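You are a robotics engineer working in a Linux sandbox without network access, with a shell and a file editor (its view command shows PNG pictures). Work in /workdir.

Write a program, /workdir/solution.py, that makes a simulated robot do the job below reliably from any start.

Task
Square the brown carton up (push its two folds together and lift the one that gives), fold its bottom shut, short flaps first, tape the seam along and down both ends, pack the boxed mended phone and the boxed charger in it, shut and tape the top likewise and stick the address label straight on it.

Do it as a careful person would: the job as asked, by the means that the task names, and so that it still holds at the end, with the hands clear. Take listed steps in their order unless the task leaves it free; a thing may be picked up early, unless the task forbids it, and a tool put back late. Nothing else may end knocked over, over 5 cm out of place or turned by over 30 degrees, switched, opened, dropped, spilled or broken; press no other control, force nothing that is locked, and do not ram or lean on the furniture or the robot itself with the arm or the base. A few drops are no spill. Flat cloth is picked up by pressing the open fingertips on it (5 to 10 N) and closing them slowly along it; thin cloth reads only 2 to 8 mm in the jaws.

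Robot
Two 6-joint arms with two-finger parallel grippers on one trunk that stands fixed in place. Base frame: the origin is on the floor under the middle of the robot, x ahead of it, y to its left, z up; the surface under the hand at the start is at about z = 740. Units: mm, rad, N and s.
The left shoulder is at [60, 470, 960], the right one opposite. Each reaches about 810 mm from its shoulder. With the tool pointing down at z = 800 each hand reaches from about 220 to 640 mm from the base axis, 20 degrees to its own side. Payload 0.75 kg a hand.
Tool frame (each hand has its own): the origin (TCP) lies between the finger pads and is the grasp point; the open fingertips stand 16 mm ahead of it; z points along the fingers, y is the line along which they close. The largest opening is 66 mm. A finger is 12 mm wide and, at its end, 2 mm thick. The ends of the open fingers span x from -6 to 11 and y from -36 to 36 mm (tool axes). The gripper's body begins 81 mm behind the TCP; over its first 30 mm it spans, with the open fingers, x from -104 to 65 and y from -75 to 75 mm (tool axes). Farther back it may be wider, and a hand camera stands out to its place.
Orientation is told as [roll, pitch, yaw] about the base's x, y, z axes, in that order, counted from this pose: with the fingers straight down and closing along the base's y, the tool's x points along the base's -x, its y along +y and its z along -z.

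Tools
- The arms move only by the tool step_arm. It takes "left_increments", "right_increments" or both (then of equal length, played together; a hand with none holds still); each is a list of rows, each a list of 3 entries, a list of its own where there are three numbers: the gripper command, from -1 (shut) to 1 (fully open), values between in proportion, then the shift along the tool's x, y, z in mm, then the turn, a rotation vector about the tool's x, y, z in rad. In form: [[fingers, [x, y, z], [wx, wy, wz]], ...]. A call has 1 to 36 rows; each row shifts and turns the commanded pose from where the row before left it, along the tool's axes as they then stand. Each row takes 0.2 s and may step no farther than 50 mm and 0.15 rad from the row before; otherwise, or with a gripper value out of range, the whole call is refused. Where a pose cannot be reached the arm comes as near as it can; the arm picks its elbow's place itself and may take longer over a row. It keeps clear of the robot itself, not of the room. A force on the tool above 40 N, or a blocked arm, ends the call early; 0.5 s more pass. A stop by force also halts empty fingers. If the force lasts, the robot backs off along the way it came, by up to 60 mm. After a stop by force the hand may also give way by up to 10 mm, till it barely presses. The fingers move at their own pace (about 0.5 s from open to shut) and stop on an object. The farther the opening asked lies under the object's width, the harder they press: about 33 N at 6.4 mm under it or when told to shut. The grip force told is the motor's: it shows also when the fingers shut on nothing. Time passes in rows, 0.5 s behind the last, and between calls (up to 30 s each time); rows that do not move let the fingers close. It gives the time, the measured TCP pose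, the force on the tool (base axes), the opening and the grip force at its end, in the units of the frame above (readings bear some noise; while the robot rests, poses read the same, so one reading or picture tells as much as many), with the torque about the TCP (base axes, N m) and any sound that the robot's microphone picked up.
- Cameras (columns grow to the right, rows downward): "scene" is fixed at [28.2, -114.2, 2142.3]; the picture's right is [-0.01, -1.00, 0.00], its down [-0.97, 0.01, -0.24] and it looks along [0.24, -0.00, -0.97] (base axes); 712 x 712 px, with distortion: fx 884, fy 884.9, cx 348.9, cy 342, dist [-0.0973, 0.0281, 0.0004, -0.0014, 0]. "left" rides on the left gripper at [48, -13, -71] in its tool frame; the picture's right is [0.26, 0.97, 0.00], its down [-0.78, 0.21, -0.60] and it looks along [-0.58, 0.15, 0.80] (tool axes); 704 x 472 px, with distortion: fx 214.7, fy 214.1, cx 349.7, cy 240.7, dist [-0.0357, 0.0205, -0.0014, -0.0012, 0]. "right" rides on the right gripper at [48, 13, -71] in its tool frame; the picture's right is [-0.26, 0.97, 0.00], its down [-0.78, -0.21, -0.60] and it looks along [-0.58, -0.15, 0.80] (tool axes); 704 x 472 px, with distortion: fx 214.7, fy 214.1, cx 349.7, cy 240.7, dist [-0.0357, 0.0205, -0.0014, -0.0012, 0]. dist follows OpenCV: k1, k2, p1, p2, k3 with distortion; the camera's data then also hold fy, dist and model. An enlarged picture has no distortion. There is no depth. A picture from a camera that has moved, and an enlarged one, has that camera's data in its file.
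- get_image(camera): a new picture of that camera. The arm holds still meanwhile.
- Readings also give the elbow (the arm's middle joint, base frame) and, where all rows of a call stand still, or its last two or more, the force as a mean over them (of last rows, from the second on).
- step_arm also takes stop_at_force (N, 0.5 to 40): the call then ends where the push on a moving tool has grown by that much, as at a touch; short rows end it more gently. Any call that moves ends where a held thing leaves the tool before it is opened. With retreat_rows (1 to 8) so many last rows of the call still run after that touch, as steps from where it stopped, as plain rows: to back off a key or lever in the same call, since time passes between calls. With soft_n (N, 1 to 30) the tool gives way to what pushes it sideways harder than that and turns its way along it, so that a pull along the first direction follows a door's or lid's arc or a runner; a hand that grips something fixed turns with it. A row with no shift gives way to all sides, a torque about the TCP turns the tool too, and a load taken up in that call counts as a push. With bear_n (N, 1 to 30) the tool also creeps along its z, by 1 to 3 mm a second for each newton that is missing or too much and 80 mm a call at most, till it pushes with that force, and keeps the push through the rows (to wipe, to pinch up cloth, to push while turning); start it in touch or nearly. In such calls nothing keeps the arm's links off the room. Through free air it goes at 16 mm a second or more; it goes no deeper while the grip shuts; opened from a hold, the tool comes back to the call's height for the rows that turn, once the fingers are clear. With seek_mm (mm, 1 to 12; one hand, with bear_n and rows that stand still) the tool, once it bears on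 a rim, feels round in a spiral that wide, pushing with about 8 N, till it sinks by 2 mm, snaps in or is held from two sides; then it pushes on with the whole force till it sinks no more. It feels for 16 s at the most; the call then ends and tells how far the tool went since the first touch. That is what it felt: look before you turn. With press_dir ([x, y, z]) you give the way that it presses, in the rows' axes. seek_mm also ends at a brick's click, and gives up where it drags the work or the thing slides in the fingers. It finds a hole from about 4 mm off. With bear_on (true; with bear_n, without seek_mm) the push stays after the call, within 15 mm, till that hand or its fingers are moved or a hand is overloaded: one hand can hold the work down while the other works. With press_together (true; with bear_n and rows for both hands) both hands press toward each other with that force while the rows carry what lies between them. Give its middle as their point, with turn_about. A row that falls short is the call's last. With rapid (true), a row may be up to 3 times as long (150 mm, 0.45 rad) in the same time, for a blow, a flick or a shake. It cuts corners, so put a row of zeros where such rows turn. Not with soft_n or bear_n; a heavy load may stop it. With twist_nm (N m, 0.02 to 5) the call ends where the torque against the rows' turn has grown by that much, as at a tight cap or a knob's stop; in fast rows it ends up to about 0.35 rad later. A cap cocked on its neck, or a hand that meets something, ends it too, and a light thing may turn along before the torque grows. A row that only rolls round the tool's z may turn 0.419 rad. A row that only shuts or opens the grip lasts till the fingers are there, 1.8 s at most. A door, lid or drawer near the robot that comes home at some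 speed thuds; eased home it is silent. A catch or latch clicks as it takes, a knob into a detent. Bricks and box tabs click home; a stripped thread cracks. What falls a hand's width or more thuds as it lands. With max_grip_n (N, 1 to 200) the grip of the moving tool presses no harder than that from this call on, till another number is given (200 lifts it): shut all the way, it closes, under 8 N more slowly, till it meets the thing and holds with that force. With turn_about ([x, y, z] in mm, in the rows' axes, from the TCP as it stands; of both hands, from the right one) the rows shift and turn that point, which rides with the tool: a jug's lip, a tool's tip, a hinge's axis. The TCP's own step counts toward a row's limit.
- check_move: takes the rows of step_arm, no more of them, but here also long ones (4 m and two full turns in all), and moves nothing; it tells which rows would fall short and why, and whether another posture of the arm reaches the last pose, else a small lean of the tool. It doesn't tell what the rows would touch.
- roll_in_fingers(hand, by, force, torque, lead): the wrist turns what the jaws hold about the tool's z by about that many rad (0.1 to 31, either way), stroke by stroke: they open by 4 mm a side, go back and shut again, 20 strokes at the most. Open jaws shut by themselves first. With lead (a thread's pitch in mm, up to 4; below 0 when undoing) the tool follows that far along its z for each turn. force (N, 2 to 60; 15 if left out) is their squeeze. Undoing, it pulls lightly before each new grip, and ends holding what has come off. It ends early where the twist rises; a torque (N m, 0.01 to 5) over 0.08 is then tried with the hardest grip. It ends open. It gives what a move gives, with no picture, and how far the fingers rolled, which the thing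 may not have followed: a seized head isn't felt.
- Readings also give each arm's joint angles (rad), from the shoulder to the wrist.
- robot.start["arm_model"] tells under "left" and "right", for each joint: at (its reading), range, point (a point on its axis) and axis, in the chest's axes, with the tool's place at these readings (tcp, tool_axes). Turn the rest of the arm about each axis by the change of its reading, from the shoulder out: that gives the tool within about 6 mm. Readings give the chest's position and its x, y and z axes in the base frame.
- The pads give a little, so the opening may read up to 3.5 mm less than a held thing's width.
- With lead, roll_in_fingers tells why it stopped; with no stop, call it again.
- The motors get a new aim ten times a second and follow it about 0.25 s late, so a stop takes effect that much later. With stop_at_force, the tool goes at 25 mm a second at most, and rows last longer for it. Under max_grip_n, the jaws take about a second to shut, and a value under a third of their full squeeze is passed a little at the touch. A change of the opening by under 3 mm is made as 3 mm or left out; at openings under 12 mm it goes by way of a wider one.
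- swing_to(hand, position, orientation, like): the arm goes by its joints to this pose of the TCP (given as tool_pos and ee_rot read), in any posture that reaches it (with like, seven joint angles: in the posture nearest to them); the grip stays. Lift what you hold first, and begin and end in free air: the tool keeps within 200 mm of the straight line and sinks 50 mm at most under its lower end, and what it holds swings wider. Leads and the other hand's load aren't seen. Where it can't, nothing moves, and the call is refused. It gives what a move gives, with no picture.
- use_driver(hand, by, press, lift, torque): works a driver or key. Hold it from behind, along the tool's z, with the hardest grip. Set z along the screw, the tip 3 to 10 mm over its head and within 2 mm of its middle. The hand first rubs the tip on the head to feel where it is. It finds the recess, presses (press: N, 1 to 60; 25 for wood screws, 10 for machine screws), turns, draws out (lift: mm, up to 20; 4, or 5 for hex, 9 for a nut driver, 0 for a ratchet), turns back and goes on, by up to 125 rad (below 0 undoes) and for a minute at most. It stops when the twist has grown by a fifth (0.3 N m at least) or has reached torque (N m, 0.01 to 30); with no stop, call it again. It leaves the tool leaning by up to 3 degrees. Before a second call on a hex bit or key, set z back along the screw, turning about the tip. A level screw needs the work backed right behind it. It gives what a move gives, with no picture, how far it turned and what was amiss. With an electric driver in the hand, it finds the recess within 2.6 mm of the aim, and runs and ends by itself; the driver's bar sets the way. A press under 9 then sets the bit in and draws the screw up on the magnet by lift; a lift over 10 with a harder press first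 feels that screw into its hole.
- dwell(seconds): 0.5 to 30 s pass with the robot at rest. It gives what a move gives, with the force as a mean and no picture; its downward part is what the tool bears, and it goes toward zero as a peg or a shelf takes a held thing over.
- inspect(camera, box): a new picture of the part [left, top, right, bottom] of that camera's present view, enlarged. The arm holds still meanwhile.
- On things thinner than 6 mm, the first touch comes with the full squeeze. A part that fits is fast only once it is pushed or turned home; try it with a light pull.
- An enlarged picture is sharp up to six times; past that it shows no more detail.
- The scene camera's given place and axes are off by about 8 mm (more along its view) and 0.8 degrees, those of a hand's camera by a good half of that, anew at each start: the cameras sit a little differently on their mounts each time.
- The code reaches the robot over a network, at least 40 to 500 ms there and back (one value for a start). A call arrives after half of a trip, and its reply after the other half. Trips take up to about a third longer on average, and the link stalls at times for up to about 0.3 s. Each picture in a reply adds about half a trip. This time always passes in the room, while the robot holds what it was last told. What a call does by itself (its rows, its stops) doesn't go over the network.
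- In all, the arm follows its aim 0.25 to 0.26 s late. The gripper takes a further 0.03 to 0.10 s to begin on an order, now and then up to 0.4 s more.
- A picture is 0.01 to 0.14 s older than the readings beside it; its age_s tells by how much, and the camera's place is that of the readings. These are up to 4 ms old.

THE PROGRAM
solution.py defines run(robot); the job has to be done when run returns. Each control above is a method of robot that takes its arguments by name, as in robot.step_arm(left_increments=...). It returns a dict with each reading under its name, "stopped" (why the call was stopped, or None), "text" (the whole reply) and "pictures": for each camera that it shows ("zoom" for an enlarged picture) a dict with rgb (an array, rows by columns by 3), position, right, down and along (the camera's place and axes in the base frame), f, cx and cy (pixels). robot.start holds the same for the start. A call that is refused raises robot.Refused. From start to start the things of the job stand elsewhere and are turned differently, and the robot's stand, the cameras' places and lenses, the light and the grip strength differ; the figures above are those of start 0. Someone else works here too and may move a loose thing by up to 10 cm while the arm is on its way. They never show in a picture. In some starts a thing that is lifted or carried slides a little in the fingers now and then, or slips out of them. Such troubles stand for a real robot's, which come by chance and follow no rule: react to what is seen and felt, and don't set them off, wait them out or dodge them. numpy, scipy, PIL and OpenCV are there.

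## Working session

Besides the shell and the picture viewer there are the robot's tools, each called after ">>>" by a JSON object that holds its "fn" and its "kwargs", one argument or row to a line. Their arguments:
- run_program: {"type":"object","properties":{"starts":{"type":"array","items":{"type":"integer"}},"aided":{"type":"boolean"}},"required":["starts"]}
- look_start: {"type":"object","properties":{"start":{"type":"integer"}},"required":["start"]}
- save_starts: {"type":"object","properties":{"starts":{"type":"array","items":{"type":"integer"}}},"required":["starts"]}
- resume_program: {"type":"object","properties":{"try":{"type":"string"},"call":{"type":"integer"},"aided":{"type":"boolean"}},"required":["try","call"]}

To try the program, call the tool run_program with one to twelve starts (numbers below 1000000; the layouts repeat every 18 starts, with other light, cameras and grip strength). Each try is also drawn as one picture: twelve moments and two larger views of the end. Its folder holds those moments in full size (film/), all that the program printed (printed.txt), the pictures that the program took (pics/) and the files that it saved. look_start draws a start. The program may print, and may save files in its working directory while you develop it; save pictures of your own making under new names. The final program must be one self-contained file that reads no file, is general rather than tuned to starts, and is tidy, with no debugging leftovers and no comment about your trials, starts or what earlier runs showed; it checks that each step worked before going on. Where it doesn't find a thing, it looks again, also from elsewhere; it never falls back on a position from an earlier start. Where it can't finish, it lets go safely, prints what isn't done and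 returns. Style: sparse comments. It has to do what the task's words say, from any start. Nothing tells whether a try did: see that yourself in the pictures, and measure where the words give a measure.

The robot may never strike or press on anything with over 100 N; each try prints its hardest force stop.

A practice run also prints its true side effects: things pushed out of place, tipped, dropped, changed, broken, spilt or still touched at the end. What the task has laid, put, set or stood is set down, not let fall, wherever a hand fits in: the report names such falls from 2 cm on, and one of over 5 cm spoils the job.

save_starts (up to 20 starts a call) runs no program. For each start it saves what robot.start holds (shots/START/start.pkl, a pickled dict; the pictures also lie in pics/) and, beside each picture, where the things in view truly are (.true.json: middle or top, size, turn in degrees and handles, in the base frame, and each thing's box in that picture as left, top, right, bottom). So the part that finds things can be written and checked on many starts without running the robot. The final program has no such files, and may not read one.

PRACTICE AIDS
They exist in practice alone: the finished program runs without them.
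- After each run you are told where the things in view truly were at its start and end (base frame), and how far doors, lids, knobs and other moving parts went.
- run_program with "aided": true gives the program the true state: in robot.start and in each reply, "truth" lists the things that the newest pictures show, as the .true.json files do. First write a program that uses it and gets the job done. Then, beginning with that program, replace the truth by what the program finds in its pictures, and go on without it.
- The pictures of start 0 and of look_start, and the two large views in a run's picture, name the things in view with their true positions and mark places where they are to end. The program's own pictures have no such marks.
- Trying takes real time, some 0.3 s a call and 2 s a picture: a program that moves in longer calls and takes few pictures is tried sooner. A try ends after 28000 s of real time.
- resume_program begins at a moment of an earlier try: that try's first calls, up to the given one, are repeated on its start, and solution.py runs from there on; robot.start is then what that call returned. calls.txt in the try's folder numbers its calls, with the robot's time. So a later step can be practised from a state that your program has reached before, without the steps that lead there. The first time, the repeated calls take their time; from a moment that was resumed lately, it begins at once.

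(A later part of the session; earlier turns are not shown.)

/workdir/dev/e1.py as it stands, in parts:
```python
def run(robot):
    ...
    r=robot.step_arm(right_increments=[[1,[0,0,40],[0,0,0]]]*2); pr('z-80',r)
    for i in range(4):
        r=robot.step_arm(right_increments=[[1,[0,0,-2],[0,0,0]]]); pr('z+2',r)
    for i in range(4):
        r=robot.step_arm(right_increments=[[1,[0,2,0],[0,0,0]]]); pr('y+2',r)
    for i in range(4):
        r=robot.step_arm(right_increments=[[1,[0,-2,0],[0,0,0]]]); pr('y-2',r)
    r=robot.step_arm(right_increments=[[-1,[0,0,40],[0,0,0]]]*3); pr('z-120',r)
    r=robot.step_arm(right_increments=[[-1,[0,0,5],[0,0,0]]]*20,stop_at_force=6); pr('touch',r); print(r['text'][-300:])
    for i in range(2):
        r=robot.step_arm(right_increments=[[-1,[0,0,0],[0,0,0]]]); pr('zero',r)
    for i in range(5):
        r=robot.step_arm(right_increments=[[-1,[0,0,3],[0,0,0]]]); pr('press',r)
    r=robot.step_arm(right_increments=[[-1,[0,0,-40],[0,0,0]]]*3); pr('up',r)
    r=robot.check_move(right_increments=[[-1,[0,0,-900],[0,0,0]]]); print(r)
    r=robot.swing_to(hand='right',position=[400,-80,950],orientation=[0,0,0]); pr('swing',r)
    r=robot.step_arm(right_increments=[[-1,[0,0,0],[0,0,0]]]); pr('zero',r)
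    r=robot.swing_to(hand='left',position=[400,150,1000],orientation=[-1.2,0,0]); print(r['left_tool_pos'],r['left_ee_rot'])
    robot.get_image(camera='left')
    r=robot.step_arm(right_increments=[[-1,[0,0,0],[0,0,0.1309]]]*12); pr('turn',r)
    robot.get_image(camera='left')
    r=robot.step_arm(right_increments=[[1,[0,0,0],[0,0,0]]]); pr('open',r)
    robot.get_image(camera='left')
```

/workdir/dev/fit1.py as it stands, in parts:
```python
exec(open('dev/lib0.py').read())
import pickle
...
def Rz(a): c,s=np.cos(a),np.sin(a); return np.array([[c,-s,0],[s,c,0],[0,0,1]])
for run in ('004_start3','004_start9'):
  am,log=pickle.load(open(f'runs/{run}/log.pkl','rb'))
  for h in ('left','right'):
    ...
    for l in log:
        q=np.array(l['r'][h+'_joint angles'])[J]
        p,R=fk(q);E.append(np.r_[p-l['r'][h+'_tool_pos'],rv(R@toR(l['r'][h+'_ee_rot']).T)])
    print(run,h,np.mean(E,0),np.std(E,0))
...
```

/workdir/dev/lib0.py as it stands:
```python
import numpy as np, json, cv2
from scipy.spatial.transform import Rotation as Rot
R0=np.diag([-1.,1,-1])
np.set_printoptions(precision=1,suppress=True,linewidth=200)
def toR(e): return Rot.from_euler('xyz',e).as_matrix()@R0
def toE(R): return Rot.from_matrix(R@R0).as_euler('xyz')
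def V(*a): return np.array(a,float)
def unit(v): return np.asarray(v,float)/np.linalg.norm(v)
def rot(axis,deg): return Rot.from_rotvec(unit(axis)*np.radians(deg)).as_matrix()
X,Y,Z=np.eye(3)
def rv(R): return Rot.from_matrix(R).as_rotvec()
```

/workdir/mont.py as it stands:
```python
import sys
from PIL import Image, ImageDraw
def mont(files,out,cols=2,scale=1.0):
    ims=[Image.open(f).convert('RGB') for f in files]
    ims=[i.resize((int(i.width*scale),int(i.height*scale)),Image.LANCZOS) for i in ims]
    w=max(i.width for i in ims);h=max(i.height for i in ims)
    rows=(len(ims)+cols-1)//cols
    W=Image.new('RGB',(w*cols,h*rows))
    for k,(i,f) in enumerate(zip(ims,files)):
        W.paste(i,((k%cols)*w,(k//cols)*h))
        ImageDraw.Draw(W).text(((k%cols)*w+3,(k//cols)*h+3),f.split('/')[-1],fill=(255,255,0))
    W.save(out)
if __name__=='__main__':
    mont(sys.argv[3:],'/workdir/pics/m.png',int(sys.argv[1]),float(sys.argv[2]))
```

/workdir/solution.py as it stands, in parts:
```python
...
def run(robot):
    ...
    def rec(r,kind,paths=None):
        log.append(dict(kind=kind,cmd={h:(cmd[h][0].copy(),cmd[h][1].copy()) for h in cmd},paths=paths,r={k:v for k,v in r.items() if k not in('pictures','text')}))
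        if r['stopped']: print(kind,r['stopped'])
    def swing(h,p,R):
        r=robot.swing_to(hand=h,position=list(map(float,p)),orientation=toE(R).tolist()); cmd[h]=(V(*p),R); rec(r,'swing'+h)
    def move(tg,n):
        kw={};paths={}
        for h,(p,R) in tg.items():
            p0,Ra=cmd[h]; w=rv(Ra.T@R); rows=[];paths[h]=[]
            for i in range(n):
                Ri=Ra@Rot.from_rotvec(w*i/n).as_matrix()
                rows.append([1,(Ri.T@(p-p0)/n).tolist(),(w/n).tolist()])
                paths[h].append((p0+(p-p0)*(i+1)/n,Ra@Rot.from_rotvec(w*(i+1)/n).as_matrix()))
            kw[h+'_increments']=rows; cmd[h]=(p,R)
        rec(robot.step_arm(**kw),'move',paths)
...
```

```bash
cd /workdir; cat >> dev/lib0.py <<'EOF'
def Rx(a): c,s=np.cos(a),np.sin(a); return np.array([[1,0,0],[0,c,-s],[0,s,c]])
def Ry(a): c,s=np.cos(a),np.sin(a); return np.array([[c,0,s],[0,1,0],[-s,0,c]])
def Rz(a): c,s=np.cos(a),np.sin(a); return np.array([[c,-s,0],[s,c,0],[0,0,1]])
SH={'left':V(60,470,960),'right':V(60,-470,960)}
SG={'left':V(-1,1,1,-1,1,-1),'right':np.ones(6)}
JI=[0,1,3,4,5,6]
LO=V(-3.054,-1.815,0.035,-3.054,-1.832,-3.054);HI=V(3.054,1.221,3.106,3.054,2.199,3.054)
def fk(h,q,full=False):
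    R1=Rz(q[0]);R2=R1@Ry(q[1]);e=SH[h]+R2@V(59.55,0,300);R3=R2@Ry(q[2]);w=e+R3@V(0,0,300)
    R4=R3@Rz(q[3]);R5=R4@Ry(q[4]);R=R5@Rz(q[5]);p=w+R[:,2]*199.8
    if full: return p,R,[SH[h],SH[h],e,w,w,w],[Z,R1[:,1],R1[:,1],R3[:,2],R4[:,1],R[:,2]]
    return p,R
def wrap(a): return (a+np.pi)%(2*np.pi)-np.pi
def ik(h,p,R,near):
    w=p-R[:,2]*199.8-SH[h];q0=np.arctan2(w[1],w[0]);r=np.hypot(w[0],w[1]);d=np.linalg.norm(w)
    a=np.hypot(59.55,300);off=np.arctan2(59.55,300)
    c=np.clip((d*d-a*a-300**2)/(2*a*300),-1,1);b=np.arccos(c)
    q1=np.arctan2(r,w[2])-np.arctan2(300*np.sin(b),a+300*c)-off;q2=b+off
    M=(Rz(q0)@Ry(q1+q2)).T@R
    q4=np.arccos(np.clip(M[2,2],-1,1));q3=np.arctan2(M[1,2],M[0,2]);q5=np.arctan2(M[2,1],-M[2,0])
    out=[]
    for s in ((q3,q4,q5),(q3+np.pi,-q4,q5+np.pi)):
        q=V(q0,q1,q2,*s);q[[3,5]]=near[[3,5]]+wrap(q[[3,5]]-near[[3,5]]);out.append(q)
    return min(out,key=lambda q:np.abs(q-near).sum())
def jac(h,q):
    p,R,P,A=fk(h,q,True)
    return np.array([np.r_[np.cross(a,p-o),a] for o,a in zip(P,A)]).T
EOF
cat > dev/fit2.py <<'EOF'
exec(open('dev/lib0.py').read())
import pickle
np.set_printoptions(precision=4)
import matplotlib; matplotlib.use('Agg'); import matplotlib.pyplot as plt
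fig,ax=plt.subplots(4,6,figsize=(20,11));k=0
for run in ('004_start3','004_start9'):
  am,log=pickle.load(open(f'runs/{run}/log.pkl','rb'))
  for h in ('left','right'):
    D=[];E=[];last=None;C=[]
    for i,l in enumerate(log):
        if h not in l['cmd']: continue
        q=np.array(l['r'][h+'_joint angles'])[JI]*SG[h]
        qc=ik(h,*l['cmd'][h],q)
        if l['paths']: D.append(qc-last[1]);E.append(q-qc);C.append(i//32)
        last=(qc,q)
    D=np.array(D);E=np.array(E)
    for j in range(6):
        ax[k,j].scatter(D[:,j],E[:,j],c=C,s=12);ax[k,j].set_xlim(-.25,.25);ax[k,j].grid()
    k+=1
plt.tight_layout();plt.savefig('pics/m.png',dpi=80)
EOF
python3 dev/fit2.py
```

```text
Traceback (most recent call last):
  File "/workdir/dev/fit2.py", line 4, in <module>
    import matplotlib; matplotlib.use('Agg'); import matplotlib.pyplot as plt
    ^^^^^^^^^^^^^^^^^
ModuleNotFoundError: No module named 'matplotlib'
```

View /workdir/pics/m.png

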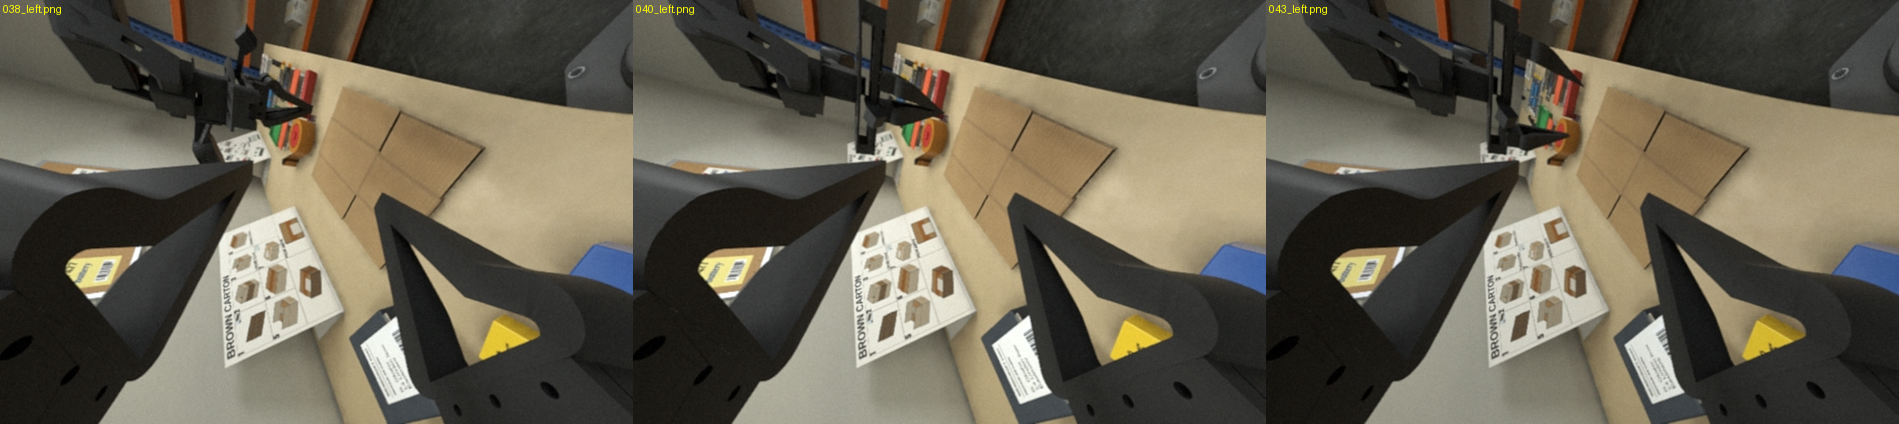

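```bash
cd /workdir; cat > dev/fit2.py <<'EOF'
exec(open('dev/lib0.py').read())
import pickle
np.set_printoptions(precision=4)
from PIL import Image,ImageDraw
im=Image.new('RGB',(1500,1000),'white');d=ImageDraw.Draw(im);k=0
for run in ('004_start3','004_start9'):
  am,log=pickle.load(open(f'runs/{run}/log.pkl','rb'))
  for h in ('left','right'):
    D=[];E=[];last=None;C=[]
    for i,l in enumerate(log):
        if h not in l['cmd']: continue
        q=np.array(l['r'][h+'_joint angles'])[JI]*SG[h]
        qc=ik(h,*l['cmd'][h],q)
        if l['paths']: D.append(qc-last[1]);E.append(q-qc);C.append(i//32)
        last=(qc,q)
    D=np.array(D);E=np.array(E)
    for j in range(6):
        ox,oy=125+250*j,125+250*k
        d.rectangle([ox-124,oy-124,ox+124,oy+124],outline='black')
        for g in range(-6,7,2): d.line([ox-124,oy+g*20,ox+124,oy+g*20],fill=(200,200,200) if g else 'black')
        d.line([ox,oy-124,ox,oy+124],fill='black')
        for a,b,c in zip(D[:,j],E[:,j],C):
            x,y=ox+np.clip(a,-.2,.2)*600,oy-np.clip(b,-.06,.06)*2000;d.ellipse([x-2,y-2,x+2,y+2],fill=['red','green','blue'][c])
    k+=1
im.save('pics/m.png')
EOF
python3 dev/fit2.py
```

```text
(no output)
```

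View /workdir/pics/m.png

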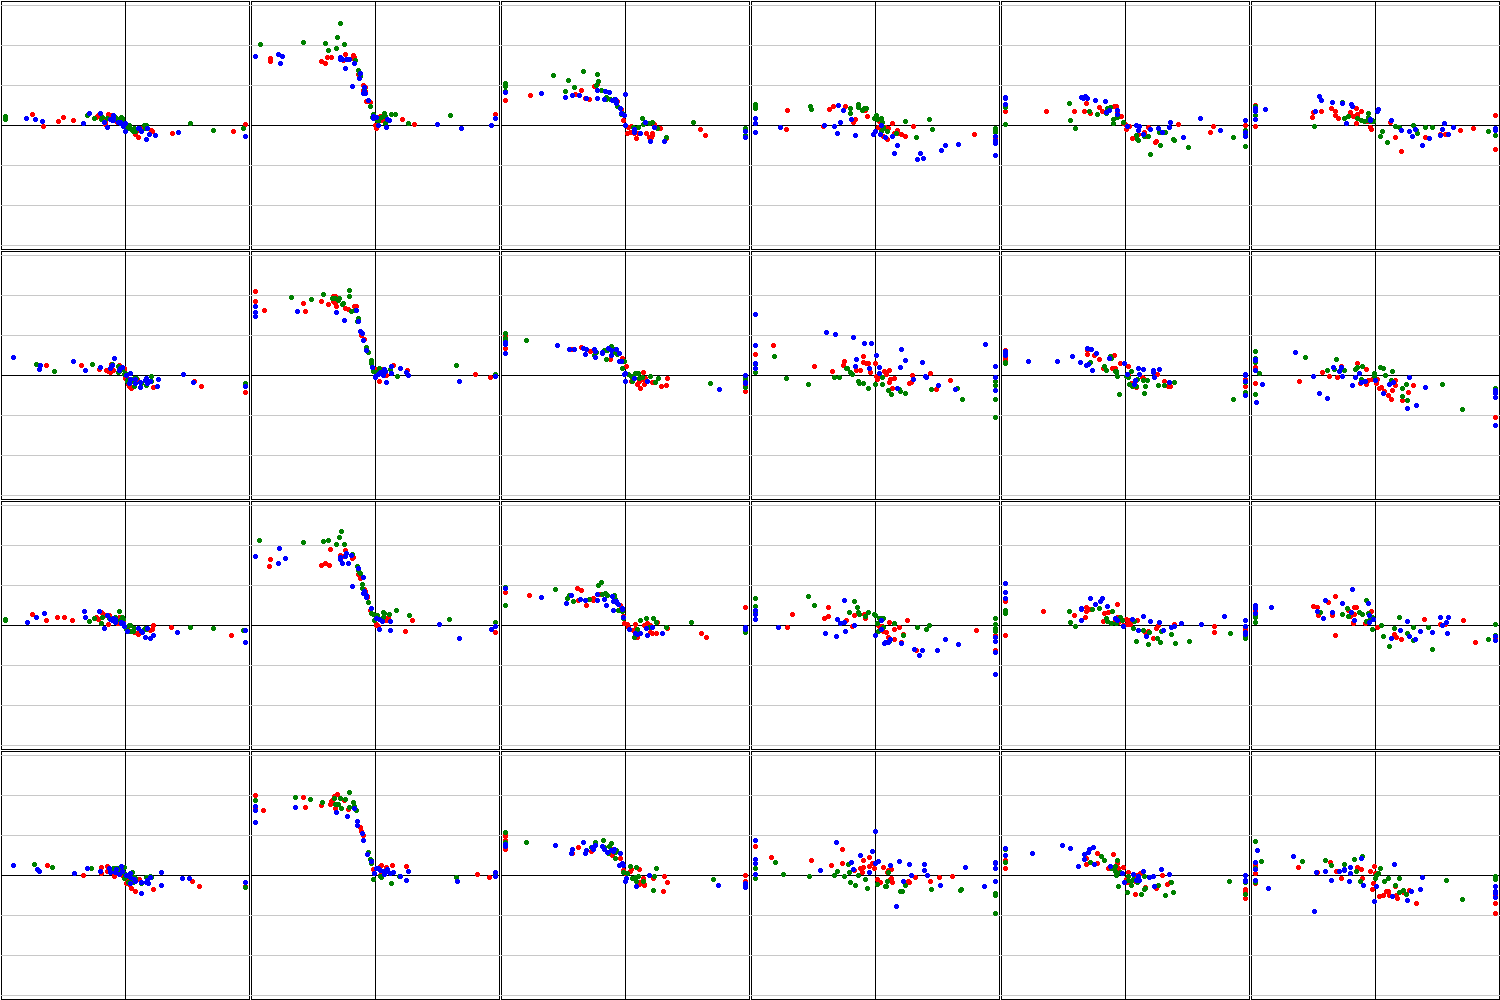

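```bash
cd /workdir; cat > dev/fit3.py <<'EOF'
exec(open('dev/lib0.py').read())
import pickle
np.set_printoptions(precision=4)
D=[];E=[];T=[];G=[]
for run in ('004_start3','004_start9'):
  am,log=pickle.load(open(f'runs/{run}/log.pkl','rb'))
  for h in ('left','right'):
    last=None
    for i,l in enumerate(log):
        if h not in l['cmd']: continue
        q=np.array(l['r'][h+'_joint angles'])[JI]*SG[h]
        qc=ik(h,*l['cmd'][h],q)
        if l['paths']:
            D.append(qc-last[1]);E.append(q-qc)
            Jm=jac(h,q);Jm[:3]/=1000
            T.append(Jm.T@np.r_[l['r'][h+'_contact_force'],l['r'][h+'_ft_torque']])
            p,R,P,A=fk(h,q,True)
            e=P[2];w=P[3];c=w+R[:,2]*90
            # gravity torque, rough masses
            ms=[(0.8,(SH[h]+e)/2,1),(0.9,(e+w)/2,2),(0.9,c,5)]
            G.append([sum(m*np.cross(x-P[j],-9.81e-3*Z)@A[j] for m,x,k in ms if k>=j) for j in range(6)])
        last=(qc,q)
D,E,T,G=map(np.array,(D,E,T,G))
for j in range(6):
    A=np.c_[E[:,j],G[:,j],np.ones(len(E))];c,*_=np.linalg.lstsq(A,T[:,j],rcond=None)
    print(j,'kp,g,c',c,'res',np.std(A@c-T[:,j]),'std T',T[:,j].std(),'G',G[:,j].min(),G[:,j].max())
    for nm,s in (('neg',D[:,j]<-0.04),('pos',D[:,j]>0.015)):
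        A=np.c_[G[s,j],np.ones(s.sum())];c,*_=np.linalg.lstsq(A,E[s,j],rcond=None)
        print('    ',nm,c,'mean',E[s,j].mean().round(4),'res',np.std(A@c-E[s,j]).round(4),'T',T[s,j].mean().round(2))
EOF
python3 dev/fit3.py
```

```text
0 kp,g,c [44.4139  0.     -0.0574] res 0.5040388354429621 std T 0.527290503882974 G 0.0 0.0
     neg [0.     0.0036] mean 0.0036 res 0.0018 T 0.11
     pos [ 0.     -0.0034] mean -0.0034 res 0.0021 T -0.2
1 kp,g,c [22.4483 -0.0206 -0.0792] res 0.6000144673120698 std T 0.6939700331186506 G 3.7251825674651053 8.465619631774858
     neg [0.0035 0.0154] mean 0.0356 res 0.002 T 0.6
     pos [ 0.0015 -0.0085] mean 0.0011 res 0.0023 T -0.18
2 kp,g,c [140.3011  -0.259    0.147 ] res 0.5963576981898688 std T 1.3270808451792278 G 2.2124615818254543 4.09979525967624
     neg [0.0028 0.0049] mean 0.0152 res 0.0034 T 1.41
     pos [ 0.003  -0.0133] mean -0.0028 res 0.0028 T -1.29
3 kp,g,c [-10.1668   0.3377   0.0166] res 0.22724116494492932 std T 0.24779997554258673 G -0.606104866063805 0.5481134612055291
     neg [0.0121 0.006 ] mean 0.0052 res 0.0048 T -0.1
     pos [ 0.011  -0.0041] mean -0.0045 res 0.0049 T 0.09
4 kp,g,c [-52.0917   0.5405  -0.104 ] res 0.7022180362320997 std T 0.7738918991396929 G -0.28407129865070974 0.7724500811632937
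     neg [0.0067 0.0068] mean 0.0086 res 0.0035 T -0.43
     pos [ 0.006  -0.0049] mean -0.0037 res 0.0032 T 0.31
5 kp,g,c [-0.2526  0.      0.0004] res 0.029467549916110555 std T 0.029518503764576952 G -2.979633161217947e-16 2.781566016242364e-16
     neg [0.    0.004] mean 0.004 res 0.0056 T -0.01
     pos [-0.     -0.0058] mean -0.0058 res 0.0052 T 0.0
```

```bash
cd /workdir; cat > dev/lib1.py <<'EOF'
import pickle
TIP=16.0
def aim(z,y):
    z=unit(z);y=unit(y-z*(np.dot(y,z)));return np.c_[np.cross(y,z),y,z]
def gravity(h,q):
    p,R,P,A=fk(h,q,True);e,w=P[2],P[3]
    ms=[(0.8,(SH[h]+e)/2,1),(0.9,(e+w)/2,2),(0.9,w+R[:,2]*90,5)]
    return V(*[sum(m*np.cross(x-P[j],-9.81e-3*Z)@A[j] for m,x,k in ms if k>=j) for j in range(6)])
def band(h,q):
    g=gravity(h,q)
    return (V(.0036,.0154,.005,.006,.007,.005)+g*V(0,.0035,.0028,.012,.0065,0),
            V(-.0034,-.0085,-.0133,-.004,-.005,-.005)+g*V(0,.0015,.003,.011,.006,0))
def slerp(Ra,Rb,t): return Ra@Rot.from_rotvec(rv(Ra.T@Rb)*t).as_matrix()
class Arm:
    def __init__(s,h): s.h=h;s.grip=1.0;s.side=np.full(6,.5)
class Rig:
    def __init__(s,robot):
        s.robot=robot;s.arm={h:Arm(h) for h in SH};s.read(robot.start)
        for a in s.arm.values(): a.cmd=(a.p.copy(),a.R.copy());a.des=a.cmd;a.qd=a.q.copy()
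    def read(s,r):
        if 'left_tool_pos' in r:
            for h,a in s.arm.items():
                a.p=V(*r[h+'_tool_pos']);a.R=toR(r[h+'_ee_rot']);a.q=V(*r[h+'_joint angles'])[JI]*SG[h]
                a.f=V(*r[h+'_contact_force']);a.gap=r[h+'_finger_gap'];a.t=V(*r[h+'_ft_torque'])
            s.clock=r['clock']
        if 'truth' in r: s.truth={t['name'].replace('brown carton ',''):t for t in r['truth']}
        s.last=r
        return r
    def swing(s,h,p,R,like=None):
        a=s.arm[h];kw={}
        if like is not None:
            q=np.zeros(7);q[JI]=like*SG[h];kw['like']=q.tolist()
        r=s.read(s.robot.swing_to(hand=h,position=list(map(float,p)),orientation=toE(R).tolist(),**kw))
        a.cmd=(V(*p),R);a.des=a.cmd;a.qd=ik(h,a.cmd[0],R,a.q)
        if r['stopped']: print('swing stopped',r['stopped']);a.cmd=(a.p,a.R);a.des=a.cmd
        return r
    def play(s,paths,**kw):
        """paths: hand -> list of (p,R,grip), one for each row"""
        n=len(next(iter(paths.values())));cm={}
        for h,path in paths.items():
            a=s.arm[h];q=a.qd;side=a.side;out=[]
            for p,R,g in path:
                qn=ik(h,p,R,q);neg,pos=band(h,qn)
                side=np.clip(side+(qn-q)/0.002,0,1);q=qn
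                out.append((*fk(h,q-(neg+(pos-neg)*side)),g,q,side))
            cm[h]=out
        for i in range(0,n,36):
            args={}
            for h in paths:
                p0,Ra=s.arm[h].cmd;rows=[];cm[h+'line']=[(p0,Ra)]
                for p,R,g,q,side in cm[h][i:i+36]:
                    d=Ra.T@(p-p0);w=rv(Ra.T@R)
                    d*=min(1,49.9/max(1e-9,np.linalg.norm(d)));w*=min(1,.1499/max(1e-9,np.linalg.norm(w)))
                    rows.append([float(g),d.tolist(),w.tolist()]);p0=p0+Ra@d;Ra=Ra@Rot.from_rotvec(w).as_matrix()
                    cm[h+'line'].append((p0,Ra))
                args[h+'_increments']=rows
            r=s.read(s.robot.step_arm(**args,**kw))
            k=len(rows)-1
            if r['stopped']:
                import re
                m=re.search(r'row (\d+)',r['stopped'])
                if m: k=int(m.group(1))-1
                if 'stop_at_force' not in kw or 'as was asked' not in r['stopped']: print('STOP',r['stopped'])
            for h in paths:
                a=s.arm[h];line=cm[h+'line'];a.cmd=line[k+1]
                a.des=paths[h][i+k][:2];a.grip=paths[h][i+k][2];a.qd,a.side=cm[h][i+k][3:]
                if r['stopped']:
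                    u=line[k+1][0]-line[k][0];t=(a.p-line[k][0])@u/max(u@u,1e-6) if u@u>.01 else 1
                    a.cmd=(line[k][0]+u*t,slerp(line[k][1],line[k+1][1],np.clip(t,0,1)));a.des=(a.p.copy(),a.des[1]);a.qd=ik(h,*a.des,a.q)
            if r['stopped']: break
        return r
    def line(s,h,way,step=30,turn=.11,n=None):
        a=s.arm[h];p0,Ra=a.des;g=a.grip;out=[]
        for w in way:
            p=p0 if w[0] is None else V(*w[0]);R=Ra if len(w)<2 or w[1] is None else w[1]
            if len(w)>2: g=w[2]
            k=n or max(1,int(np.ceil(max(np.linalg.norm(p-p0)/step,np.linalg.norm(rv(Ra.T@R))/turn))))
            out+=[(p0+(p-p0)*(i+1)/k,slerp(Ra,R,(i+1)/k),g) for i in range(k)];p0,Ra=p,R
        return out
    def go(s,h,*way,step=30,turn=.11,**kw): return s.play({h:s.line(h,way,step,turn)},**kw)
    def both(s,L,R,step=30,turn=.11,**kw):
        P={'left':[],'right':[]};keep={h:(a.des,a.grip) for h,a in s.arm.items()}
        for wl,wr in zip(L,R):
            n=max(len(s.line('left',[wl],step,turn)),len(s.line('right',[wr],step,turn)))
            for h,w in (('left',wl),('right',wr)):
                P[h]+=s.line(h,[w],n=n);s.arm[h].des=P[h][-1][:2];s.arm[h].grip=P[h][-1][2]
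        for h,a in s.arm.items(): a.des,a.grip=keep[h]
        return s.play(P,**kw)
    def trim(s,h):
        a=s.arm[h];a.cmd=(a.cmd[0]+a.p-a.des[0],a.R@a.des[1].T@a.cmd[1])
    def touch(s,h,d,force=5,step=4):
        r=s.go(h,(s.arm[h].des[0]+d,),step=step,stop_at_force=force);return bool(r['stopped'])
    def fingers(s,h,g,**kw):
        s.arm[h].grip=g;return s.read(s.robot.step_arm(**{h+'_increments':[[g,[0,0,0],[0,0,0]]]},**kw))
    def pic(s,cam='scene'): return s.read(s.robot.get_image(camera=cam))['pictures'][cam]
    def zoom(s,c,half,cam='scene'):
        P=s.robot.start['pictures'][cam];d=V(*c)-P['position'];z=d@P['along']
        u,v=P['cx']+P['f']*(d@P['right'])/z,P['cy']+P['f']*(d@P['down'])/z;k=half*P['f']/z
        H,W=P['rgb'].shape[:2];k=min(k,W/2-1);u=np.clip(u,k,W-k);v=np.clip(v,k,H-k)
        return s.read(s.robot.inspect(camera=cam,box=[int(u-k),int(v-k),int(u+k),int(v+k)]))['pictures']['zoom']
    def tip(s,h): a=s.arm[h];return a.p+a.R[:,2]*TIP
    def say(s,tag,*hands):
        t=s.truth;o=f'{tag} t={s.clock}'
        for h in hands: a=s.arm[h];o+=f' | {h[0]} tip{s.tip(h)} err{a.p-a.des[0]} F{a.f} g{a.gap}'
        c=t.get('brown carton')
        if c: o+=f" | box{c['centre']} y{c['yaw']} t{c['tilt']}"
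        o+=' | '+' '.join(''.join(w[0] for w in k.split())+'='+str(v['now']) for k,v in sorted(t.items()) if 'now' in v)
        print(o)
def at(tip,R,*g): return (V(*tip)-R[:,2]*TIP,R,*g)
EOF
cat > dev/e3.py <<'EOF'
def run(robot):
    g=Rig(robot);t=g.truth
    c=V(*t['brown carton']['centre']);yaw=np.radians(t['brown carton']['yaw'])
    u=V(np.cos(yaw),np.sin(yaw),0);v=np.cross(Z,u)   # u: to the right, v: away
    c[2]=740;A=c-u*111;C=c+u*262
    RL=lambda al: aim(-Z*np.cos(np.radians(al))+u*np.sin(np.radians(al)),-u)
    RR=lambda al: aim(-Z*np.cos(np.radians(al))-u*np.sin(np.radians(al)),-u)
    g.swing('left',*at(A-u*15+Z*150,RL(20)));g.swing('right',*at(C+u*15+Z*150,RR(15)))
    g.both([at(A-u*15+Z*25,RL(20),-1)],[at(C+u*15+Z*25,RR(15),-1)]);g.say('above','left','right')
    g.zoom(c+u*75,260)
    for h in SH: print(g.touch(h,-Z*45));g.say('touch',h)
    zl,zr=g.tip('left')[2]-740,g.tip('right')[2]-740
    g.both([at(A-u*15+Z*(zl+2),RL(20))],[at(C+u*15+Z*(zr+3),RR(15))]);g.say('lifted','left','right')
    g.both([at(A+u*5+Z*(zl+2),RL(20))],[at(C-u*5+Z*(zr+3),RR(15))],step=5);g.say('push','left','right')
    g.pic('right');g.pic('left')
    for th in (5,10,20,30,45,60,75,90):
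        d=150*(1-np.cos(np.radians(th)));h=150*np.sin(np.radians(th))
        g.both([at(A+u*(5+d*.8)+Z*(zl+2),RL(max(20,th-45)))],[at(C-u*(5+d*.2)+Z*(zr+3+h-max(0,th-20)*.3),RR(15+th/6))],step=6);g.say(f'th{th}','left','right')
        if th in (20,60,90): g.zoom(c+u*75+Z*50,260)
    p=g.arm['right'].des[0]
    for k in (20,40,80,120):
        g.go('right',(p+u*k,),step=8);g.say(f'back{k}','left','right')
    g.read(robot.dwell(seconds=10));g.say('dwell')
    g.zoom(c+u*75+Z*50,260)
EOF
cat dev/lib0.py dev/lib1.py dev/e3.py > solution.py
```

```text
(no output)
```

>>> {"fn": "run_program", "kwargs": {
  "starts": [0],
  "aided": true
}}

```text
start 0: the program ran to its end; ended at 40 s after 27 calls; force stops 1, the hardest at 56 N; side effects: none; picture: runs/005_start0/film.png
truly, at the start (base frame, mm): brown carton middle [395.0, -110.0, 742.0], turned -108.0 degrees; boxed mended phone middle [271.0, 123.0, 765.0], turned -80.0 degrees; brown carton inside top [352.0, -96.0, 818.0], turned -108.0 degrees; boxed charger middle [446.0, 204.0, 755.0], turned -162.0 degrees; address label middle [582.0, 137.0, 815.0], turned -88.0 degrees; brown carton front bottom flap middle [310.0, -82.0, 742.0], turned to 0.0 degrees (shut 90.0, open 0.0); brown carton left bottom flap middle [325.0, -50.0, 748.0], turned to 0.0 degrees (shut 90.0, open 0.0); brown carton back bottom flap middle [264.0, -225.0, 751.0], turned to 0.0 degrees (shut 90.0, open 0.0); brown carton left wall middle [406.0, -77.0, 748.0], turned to 2.0 degrees (shut 90.0, open 0.0); brown carton back wall middle [348.0, -253.0, 751.0], turned to 178.0 degrees (shut 90.0, open 0.0); brown carton left top flap middle [486.0, -103.0, 748.0], turned to 0.0 degrees (shut 90.0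, open 0.0); brown carton front top flap middle [479.0, -138.0, 742.0], turned to 0.0 degrees (shut 90.0, open 0.0); brown carton back top flap middle [433.0, -280.0, 751.0], turned to 0.0 degrees (shut 90.0, open 0.0); label feeder middle [608.0, 138.0, 777.0], turned -88.0 degrees; grey caddy middle [391.0, 440.0, 764.0], turned -90.0 degrees; red tape gun middle [394.0, -471.0, 769.0], turned 10.0 degrees
truly, at the end (base frame, mm): brown carton middle [396.0, -108.0, 742.0], turned -109.0 degrees; boxed mended phone middle [271.0, 123.0, 765.0], turned -80.0 degrees; brown carton inside top [354.0, -94.0, 818.0], turned -109.0 degrees; boxed charger middle [446.0, 204.0, 755.0], turned -162.0 degrees; address label middle [582.0, 137.0, 815.0], turned -88.0 degrees; brown carton left wall middle [407.0, -75.0, 748.0], turned to 2.0 degrees (shut 90.0, open 0.0); brown carton front top flap middle [480.0, -137.0, 742.0], turned to 0.0 degrees (shut 90.0, open 0.0); brown carton left top flap middle [488.0, -102.0, 748.0], turned to 0.0 degrees (shut 90.0, open 0.0); brown carton front bottom flap middle [312.0, -80.0, 742.0], turned to 0.0 degrees (shut 90.0, open 0.0); brown carton left bottom flap middle [327.0, -48.0, 748.0], turned to 0.0 degrees (shut 90.0, open 0.0); brown carton back wall middle [349.0, -250.0, 751.0], turned to 178.0 degrees (shut 90.0, open 0.0); brown carton back top flap middle [433.0, -279.0, 751.0], turned to 0.0 degrees (shut 90.0, open 0.0); brown carton back bottom flap middle [264.0, -222.0, 751.0], turned to 0.0 degrees (shut 90.0, open 0.0); red tape gun middle [394.0, -471.0, 769.0], turned 10.0 degrees; brown carton right wall middle [337.0, -284.0, 744.0], turned to 2.0 degrees (shut 90.0, open 0.0); brown carton right top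 flap middle [418.0, -311.0, 744.0], turned to -0.0 degrees (shut 90.0, open 0.0)
truly, parts that move: brown carton front bottom flap turns from 90 (shut) to 0 (open) degrees: 0 at the start, 0 to 0 on the way, 0 at the end; brown carton left bottom flap turns from 90 (shut) to 0 (open) degrees: 0 at the start, 0 to 0 on the way, 0 at the end; brown carton back bottom flap turns from 90 (shut) to 0 (open) degrees: 0 at the start, 0 to 0 on the way, 0 at the end; brown carton left wall turns from 90 (shut) to 0 (open) degrees: 2 at the start, 2 to 2 on the way, 2 at the end; brown carton back wall turns from 90 (shut) to 0 (open) degrees: 178 at the start, 178 to 178 on the way, 178 at the end; brown carton left top flap turns from 90 (shut) to 0 (open) degrees: 0 at the start, 0 to 0 on the way, 0 at the end; brown carton front top flap turns from 90 (shut) to 0 (open) degrees: 0 at the start, 0 to 0 on the way, 0 at the end; brown carton back top flap turns from 90 (shut) to 0 (open) degrees: 0 at the start, 0 to 0 on the way, 0 at the end
 0.4 -4.2] g0.0 | box[396.0, -108.0, 742.0] y-109.0 t0 | bbf=0.0 btf=0.0 bw=178.0 fbf=0.0 ftf=0.0 lbf=0.0 ltf=0.0 lw=2.0 rbf=-0.0 rw=2.0
th45 t=18.8 | l tip[416.3 -41.2 760.8] err[-0.6  1.3 10.3] F[-7.9  9.   0.4] g0.0 | r tip[ 314.3 -345.3  847.2] err[-4.   0.7  3.2] F[-0.2  0.5 -3.5] g0.0 | box[396.0, -108.0, 742.0] y-109.0 t0 | bbf=0.0 btf=0.0 bw=178.0 fbf=0.0 ftf=0.0 lbf=0.0 ltf=0.0 lw=2.0 rbf=-0.0 rw=2.0
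th60 t=20.4 | l tip[408.5 -65.1 760.7] err[-0.7  1.  10.2] F[-7.9  9.7  1.9] g0.0 | r tip[ 316.  -337.8  867.4] err[-4.2  2.3  4. ] F[-0.3  0.2 -4.3] g0.0 | box[396.0, -108.0, 742.0] y-109.0 t0 | bbf=0.0 btf=0.0 bw=178.0 fbf=0.0 ftf=0.0 lbf=0.0 ltf=0.0 lw=2.0 rbf=-0.0 rw=2.0
th75 t=22.1 | l tip[399.1 -93.  759.4] err[-1.1  0.8  8.9] F[-1.2  1.5  2.1] g0.0 | r tip[ 318.  -331.   878.2] err[-4.5  2.1  4.4] F[-1.1  1.7 -4.1] g0.0 | box[396.0, -108.0, 742.0] y-109.0 t0 | bbf=0.0 btf=0.0 bw=178.0 fbf=0.0 ftf=0.0 lbf=0.0 ltf=0.0 lw=2.0 rbf=-0.0 rw=2.0
th90 t=23.6 | l tip[ 389.9 -122.7  762. ] err[-0.8  0.7 11.4] F[ 1.4 -0.6  1.6] g0.0 | r tip[ 321.2 -324.8  875.5] err[-3.7  1.1  1.1] F[1.4 0.1 2.7] g0.0 | box[396.0, -108.0, 742.0] y-109.0 t0 | bbf=0.0 btf=0.0 bw=178.0 fbf=0.0 ftf=0.0 lbf=0.0 ltf=0.0 lw=2.0 rbf=-0.0 rw=2.0
back20 t=24.9 | l tip[ 389.9 -122.8  761.8] err[-0.8  0.6 11.2] F[ 0.8 -1.1  2.1] g0.0 | r tip[ 314.6 -342.7  877.5] err[-4.1  2.1  3.1] F[ 5.   1.1 -1.7] g0.0 | box[396.0, -108.0, 742.0] y-109.0 t0 | bbf=0.0 btf=0.0 bw=178.0 fbf=0.0 ftf=0.0 lbf=0.0 ltf=0.0 lw=2.0 rbf=-0.0 rw=2.0
back40 t=26.1 | l tip[ 390.  -122.6  761.4] err[-0.7  0.8 10.8] F[-0.5 -0.9  1.1] g0.0 | r tip[ 308.9 -361.7  877.5] err[-3.6  2.1  3.1] F[ 5.2  0.9 -2.4] g0.0 | box[396.0, -108.0, 742.0] y-109.0 t0 | bbf=0.0 btf=0.0 bw=178.0 fbf=0.0 ftf=0.0 lbf=0.0 ltf=0.0 lw=2.0 rbf=-0.0 rw=2.0
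back80 t=27.7 | l tip[ 389.8 -122.3  760.8] err[-0.9  1.1 10.2] F[ 0.8 -0.6  2. ] g0.0 | r tip[ 294.9 -399.6  876.9] err[-5.2  2.4  2.5] F[ 4.3  0.7 -2.4] g0.0 | box[396.0, -108.0, 742.0] y-109.0 t0 | bbf=0.0 btf=0.0 bw=178.0 fbf=0.0 ftf=0.0 lbf=0.0 ltf=0.0 lw=2.0 rbf=-0.0 rw=2.0
back120 t=29.2 | l tip[ 389.8 -121.9  760.1] err[-0.9  1.5  9.5] F[ 0.6 -0.6  1.5] g0.0 | r tip[ 282.8 -439.4  876.7] err[-5.   0.5  2.3] F[ 0.3  0.4 -0.2] g0.0 | box[396.0, -108.0, 742.0] y-109.0 t0 | bbf=0.0 btf=0.0 bw=178.0 fbf=0.0 ftf=0.0 lbf=0.0 ltf=0.0 lw=2.0 rbf=-0.0 rw=2.0
dwell t=39.8 | box[396.0, -108.0, 742.0] y-109.0 t0 | bbf=0.0 btf=0.0 bw=178.0 fbf=0.0 ftf=0.0 lbf=0.0 ltf=0.0 lw=2.0 rbf=-0.0 rw=2.0
```

```bash
cd /workdir; head -12 runs/005_start0/printed.txt | cut -c1-230;  python3 mont.py 3 0.7 $(ls runs/005_start0/pics/*.png | grep -v /000 | head -5)
```

```text
above t=5.0 | l tip[432.2   9.5 764.8] err[-1.7 -0.2 -0.2] F[ 1.4 -1.6  2.3] g0.0 | r tip[ 306.8 -372.2  764.2] err[-2.5  1.3 -0.8] F[ 2.1 -0.4  1.1] g0.0 | box[395.0, -110.0, 742.0] y-108.0 t0 | bbf=0.0 btf=0.0 bw=178.0 fbf=0.0 f
True
touch t=6.7 | l tip[430.5  11.4 748.2] err[0. 0. 0.] F[-4.3  4.1  0. ] g0.0 | box[395.0, -110.0, 742.0] y-108.0 t0 | bbf=0.0 btf=0.0 bw=178.0 fbf=0.0 ftf=0.0 lbf=0.0 ltf=0.0 lw=2.0
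STOP stopped in row 9 (right hand): the force on the tool passed its limit at 56 N (the readings are from after the stop); the commanded pose is now the measured one
True
touch t=9.1 | r tip[ 308.9 -370.8  742.4] err[0. 0. 0.] F[-1.4 -0.1  0.8] g0.0 | box[395.0, -110.0, 742.0] y-108.0 t0 | bbf=0.0 btf=0.0 bw=178.0 fbf=0.0 ftf=0.0 lbf=0.0 ltf=0.0 lw=2.0
lifted t=10.1 | l tip[431.2  14.7 748.5] err[-2.5  4.6 -2. ] F[-2.8  2.6 -1.8] g0.0 | r tip[ 310.1 -370.5  748.3] err[0.6 2.9 2.9] F[ 2.   0.7 -3.4] g0.0 | box[395.0, -110.0, 742.0] y-108.0 t0 | bbf=0.0 btf=0.0 bw=178.0 fbf=0.0 ft
push t=11.7 | l tip[427.   -8.8 761.8] err[-0.7  0.3 11.3] F[-7.7  7.7  1.1] g0.0 | r tip[ 312.1 -353.9  745.5] err[-3.5  0.5  0.1] F[-3.9 -2.6  3.1] g0.0 | box[396.0, -109.0, 742.0] y-109.0 t0 | bbf=0.0 btf=0.0 bw=178.0 fbf=0.0 f
th5 t=13.0 | l tip[426.9  -9.4 762.3] err[-0.7  0.1 11.8] F[-7.4  7.   1.8] g0.0 | r tip[ 311.2 -352.2  760.7] err[-4.4  2.1  2.3] F[ 3.8  1.6 -4.2] g0.0 | box[396.0, -108.0, 742.0] y-109.0 t0 | bbf=0.0 btf=0.0 bw=178.0 fbf=0.0 ft
th10 t=14.2 | l tip[425.5 -10.2 761.3] err[-1.7  0.6 10.8] F[-6.6  7.8  1.5] g0.0 | r tip[ 311.1 -352.1  774.2] err[-4.6  1.8  2.8] F[ 3.7  1.7 -3. ] g0.0 | box[396.0, -108.0, 742.0] y-109.0 t0 | bbf=0.0 btf=0.0 bw=178.0 fbf=0.0 f
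th20 t=15.8 | l tip[424.3 -14.  760.6] err[-1.2  2.  10.1] F[-7.   8.   1.5] g0.0 | r tip[ 312.9 -350.7  800.4] err[-3.2  1.9  3.7] F[-1.5 -0.1 -3.3] g0.0 | box[396.0, -108.0, 742.0] y-109.0 t0 | bbf=0.0 btf=0.0 bw=178.0 fbf=0.0 f
th30 t=17.2 | l tip[422.  -23.6 760.4] err[-0.8  0.8  9.9] F[-7.8  8.7  1. ] g0.0 | r tip[ 313.3 -348.   820.6] err[-3.6  2.5  3.2] F[ 0.   0.4 -4.2] g0.0 | box[396.0, -108.0, 742.0] y-109.0 t0 | bbf=0.0 btf=0.0 bw=178.0 fbf=0.0 f
```

View /workdir/pics/m.png

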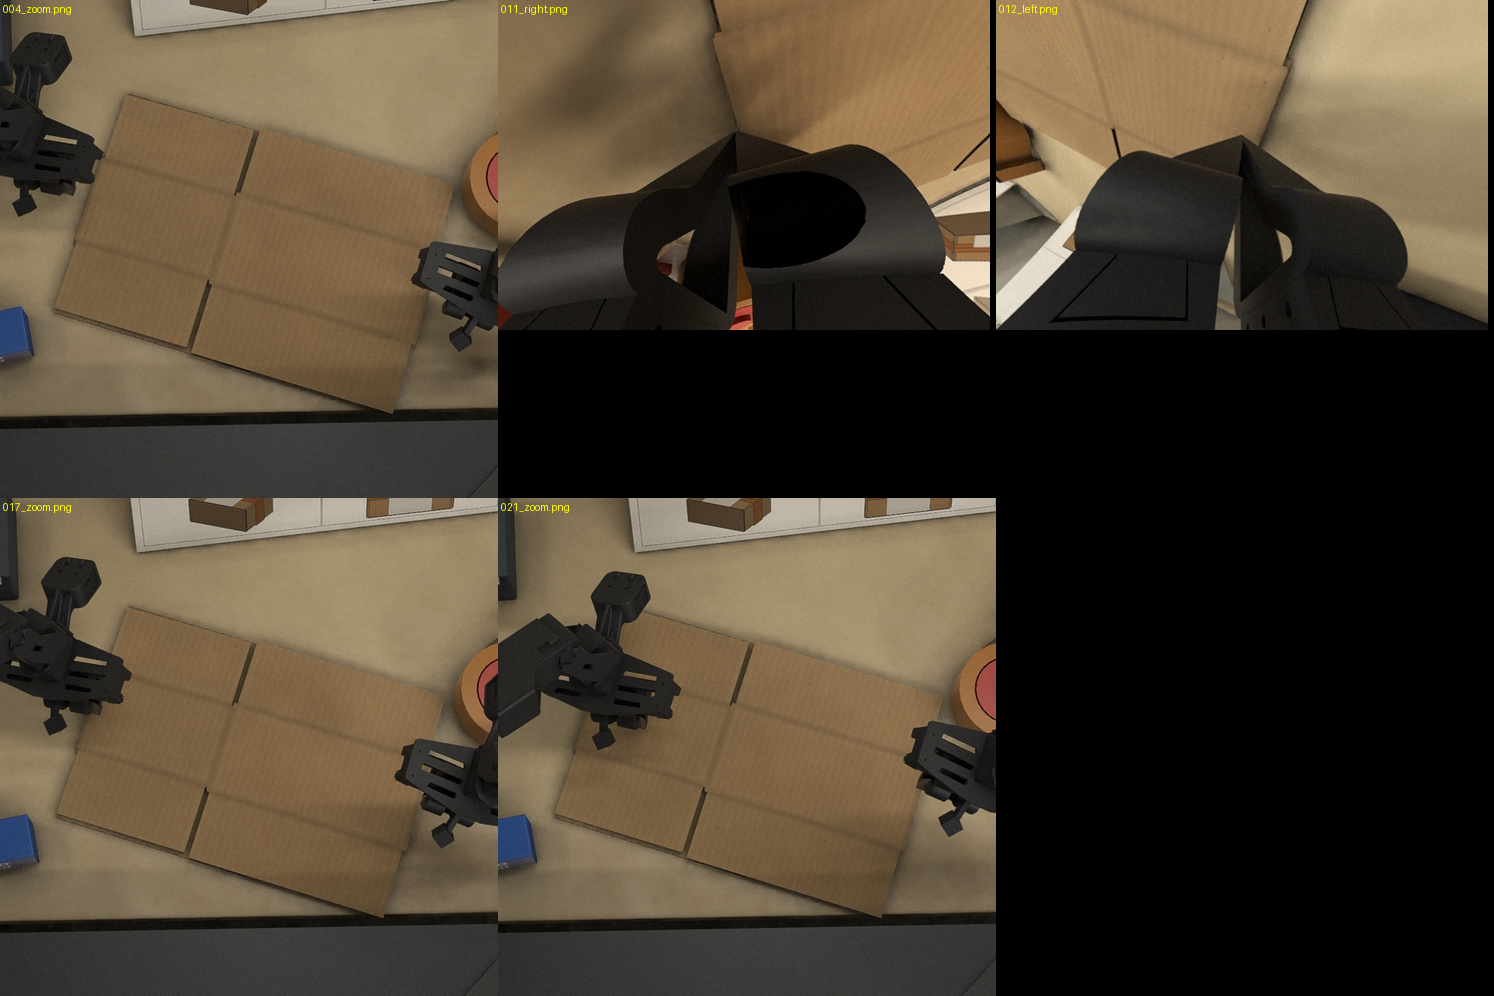

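```bash
cd /workdir; cat > dev/e4.py <<'EOF'
import re
def where(g,h):
    from scipy.optimize import least_squares
    p,R=g.arm[h].cmd;w=p-R[:,2]*199.8-SH[h];S=[];D=[]
    sy=-1 if h=='left' else 1
    for d in (V(1,0,0),V(0,sy,.2),V(.3,.3*sy,1)):
        d=unit(d)*3000
        t=g.robot.check_move(**{h+'_increments':[[g.arm[h].grip,(R.T@d).tolist(),[0,0,0]]]})['text']
        S.append(float(re.search(r'short by ([\d.]+)',t).group(1)));D.append(d)
    return least_squares(lambda x:[np.linalg.norm(w+x+d)-605.78-s for d,s in zip(D,S)],np.zeros(3)).x
def run(robot):
    g=Rig(robot);rng=np.random.default_rng(2);log=[]
    for h in ('right','left'):
        t=g.truth['boxed charger'];c=V(*t['centre']);yaw=np.radians(t['yaw'])
        y=V(-np.sin(yaw),np.cos(yaw),0);y*=np.sign(y[1]);R=aim(-Z,y)
        sy=1 if h=='left' else -1
        o='left' if h=='right' else 'right'
        g.swing(o,V(300,-sy*450,1050),R0)
        g.swing(h,c+Z*150,R);print('sync',where(g,h))
        g.go(h,(c+Z*60,R,-1));g.say('above',h);print('sync',where(g,h))
        a=g.arm[h];c0=a.cmd[0].copy();p0=a.p.copy()
        g.touch(h,-Z*40,force=3);print(g.last['stopped']);g.say('touch',h);print('c0',c0,'p0',p0,'p',a.p,'cmd est',a.cmd[0],'sync',where(g,h))
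        g.swing(h,c+Z*150,R);g.go(h,(c+Z*50,R,1));g.go(h,(c+Z*12,R,1),step=10);g.fingers(h,-1,max_grip_n=25);g.say('grip',h);print(g.truth['boxed charger'])
        g.go(h,(c+Z*220,))
        n=0
        while n<45:
            p=V(rng.uniform(250,520),sy*rng.uniform(-80,400),rng.uniform(930,1120))
            out=unit((p-SH[h])*V(1,1,0));az=rng.uniform(-70,70);tl=rng.uniform(-10,95)
            Rt=rot(rot(Z,az)@np.cross(Z,out),-tl)@rot(Z,np.degrees(np.arctan2(out[1],out[0]))+rng.uniform(-100,100))@R0
            path=g.line(h,[(p,Rt)]);q=a.qd;ok=True
            for pp,RR,_ in path:
                qn=ik(h,pp,RR,q);ok&=np.abs(qn-q).max()<.25 and (qn>LO+.15).all() and (qn<HI-.15).all() and qn[2]>.45 and abs(qn[3])<1.9 and (pp-RR[:,2]*200)[2]>950;q=qn
            if not ok: continue
            q0=a.q.copy();g.go(h,(p,Rt));n+=1
            log.append(dict(h=h,q=a.q.copy(),qd=a.qd.copy(),side=a.side.copy(),p=a.p.copy(),R=a.R.copy(),des=a.des,t=g.truth.get('boxed charger')))
        g.swing(h,c+Z*200,R);g.go(h,(c+Z*50,R));g.go(h,(c+Z*13,R),step=10);g.fingers(h,1);g.go(h,(c+Z*200,R))
    pickle.dump(log,open('log.pkl','wb'))
EOF
cat dev/lib0.py dev/lib1.py dev/e4.py > solution.py
```

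```text
(no output)
```

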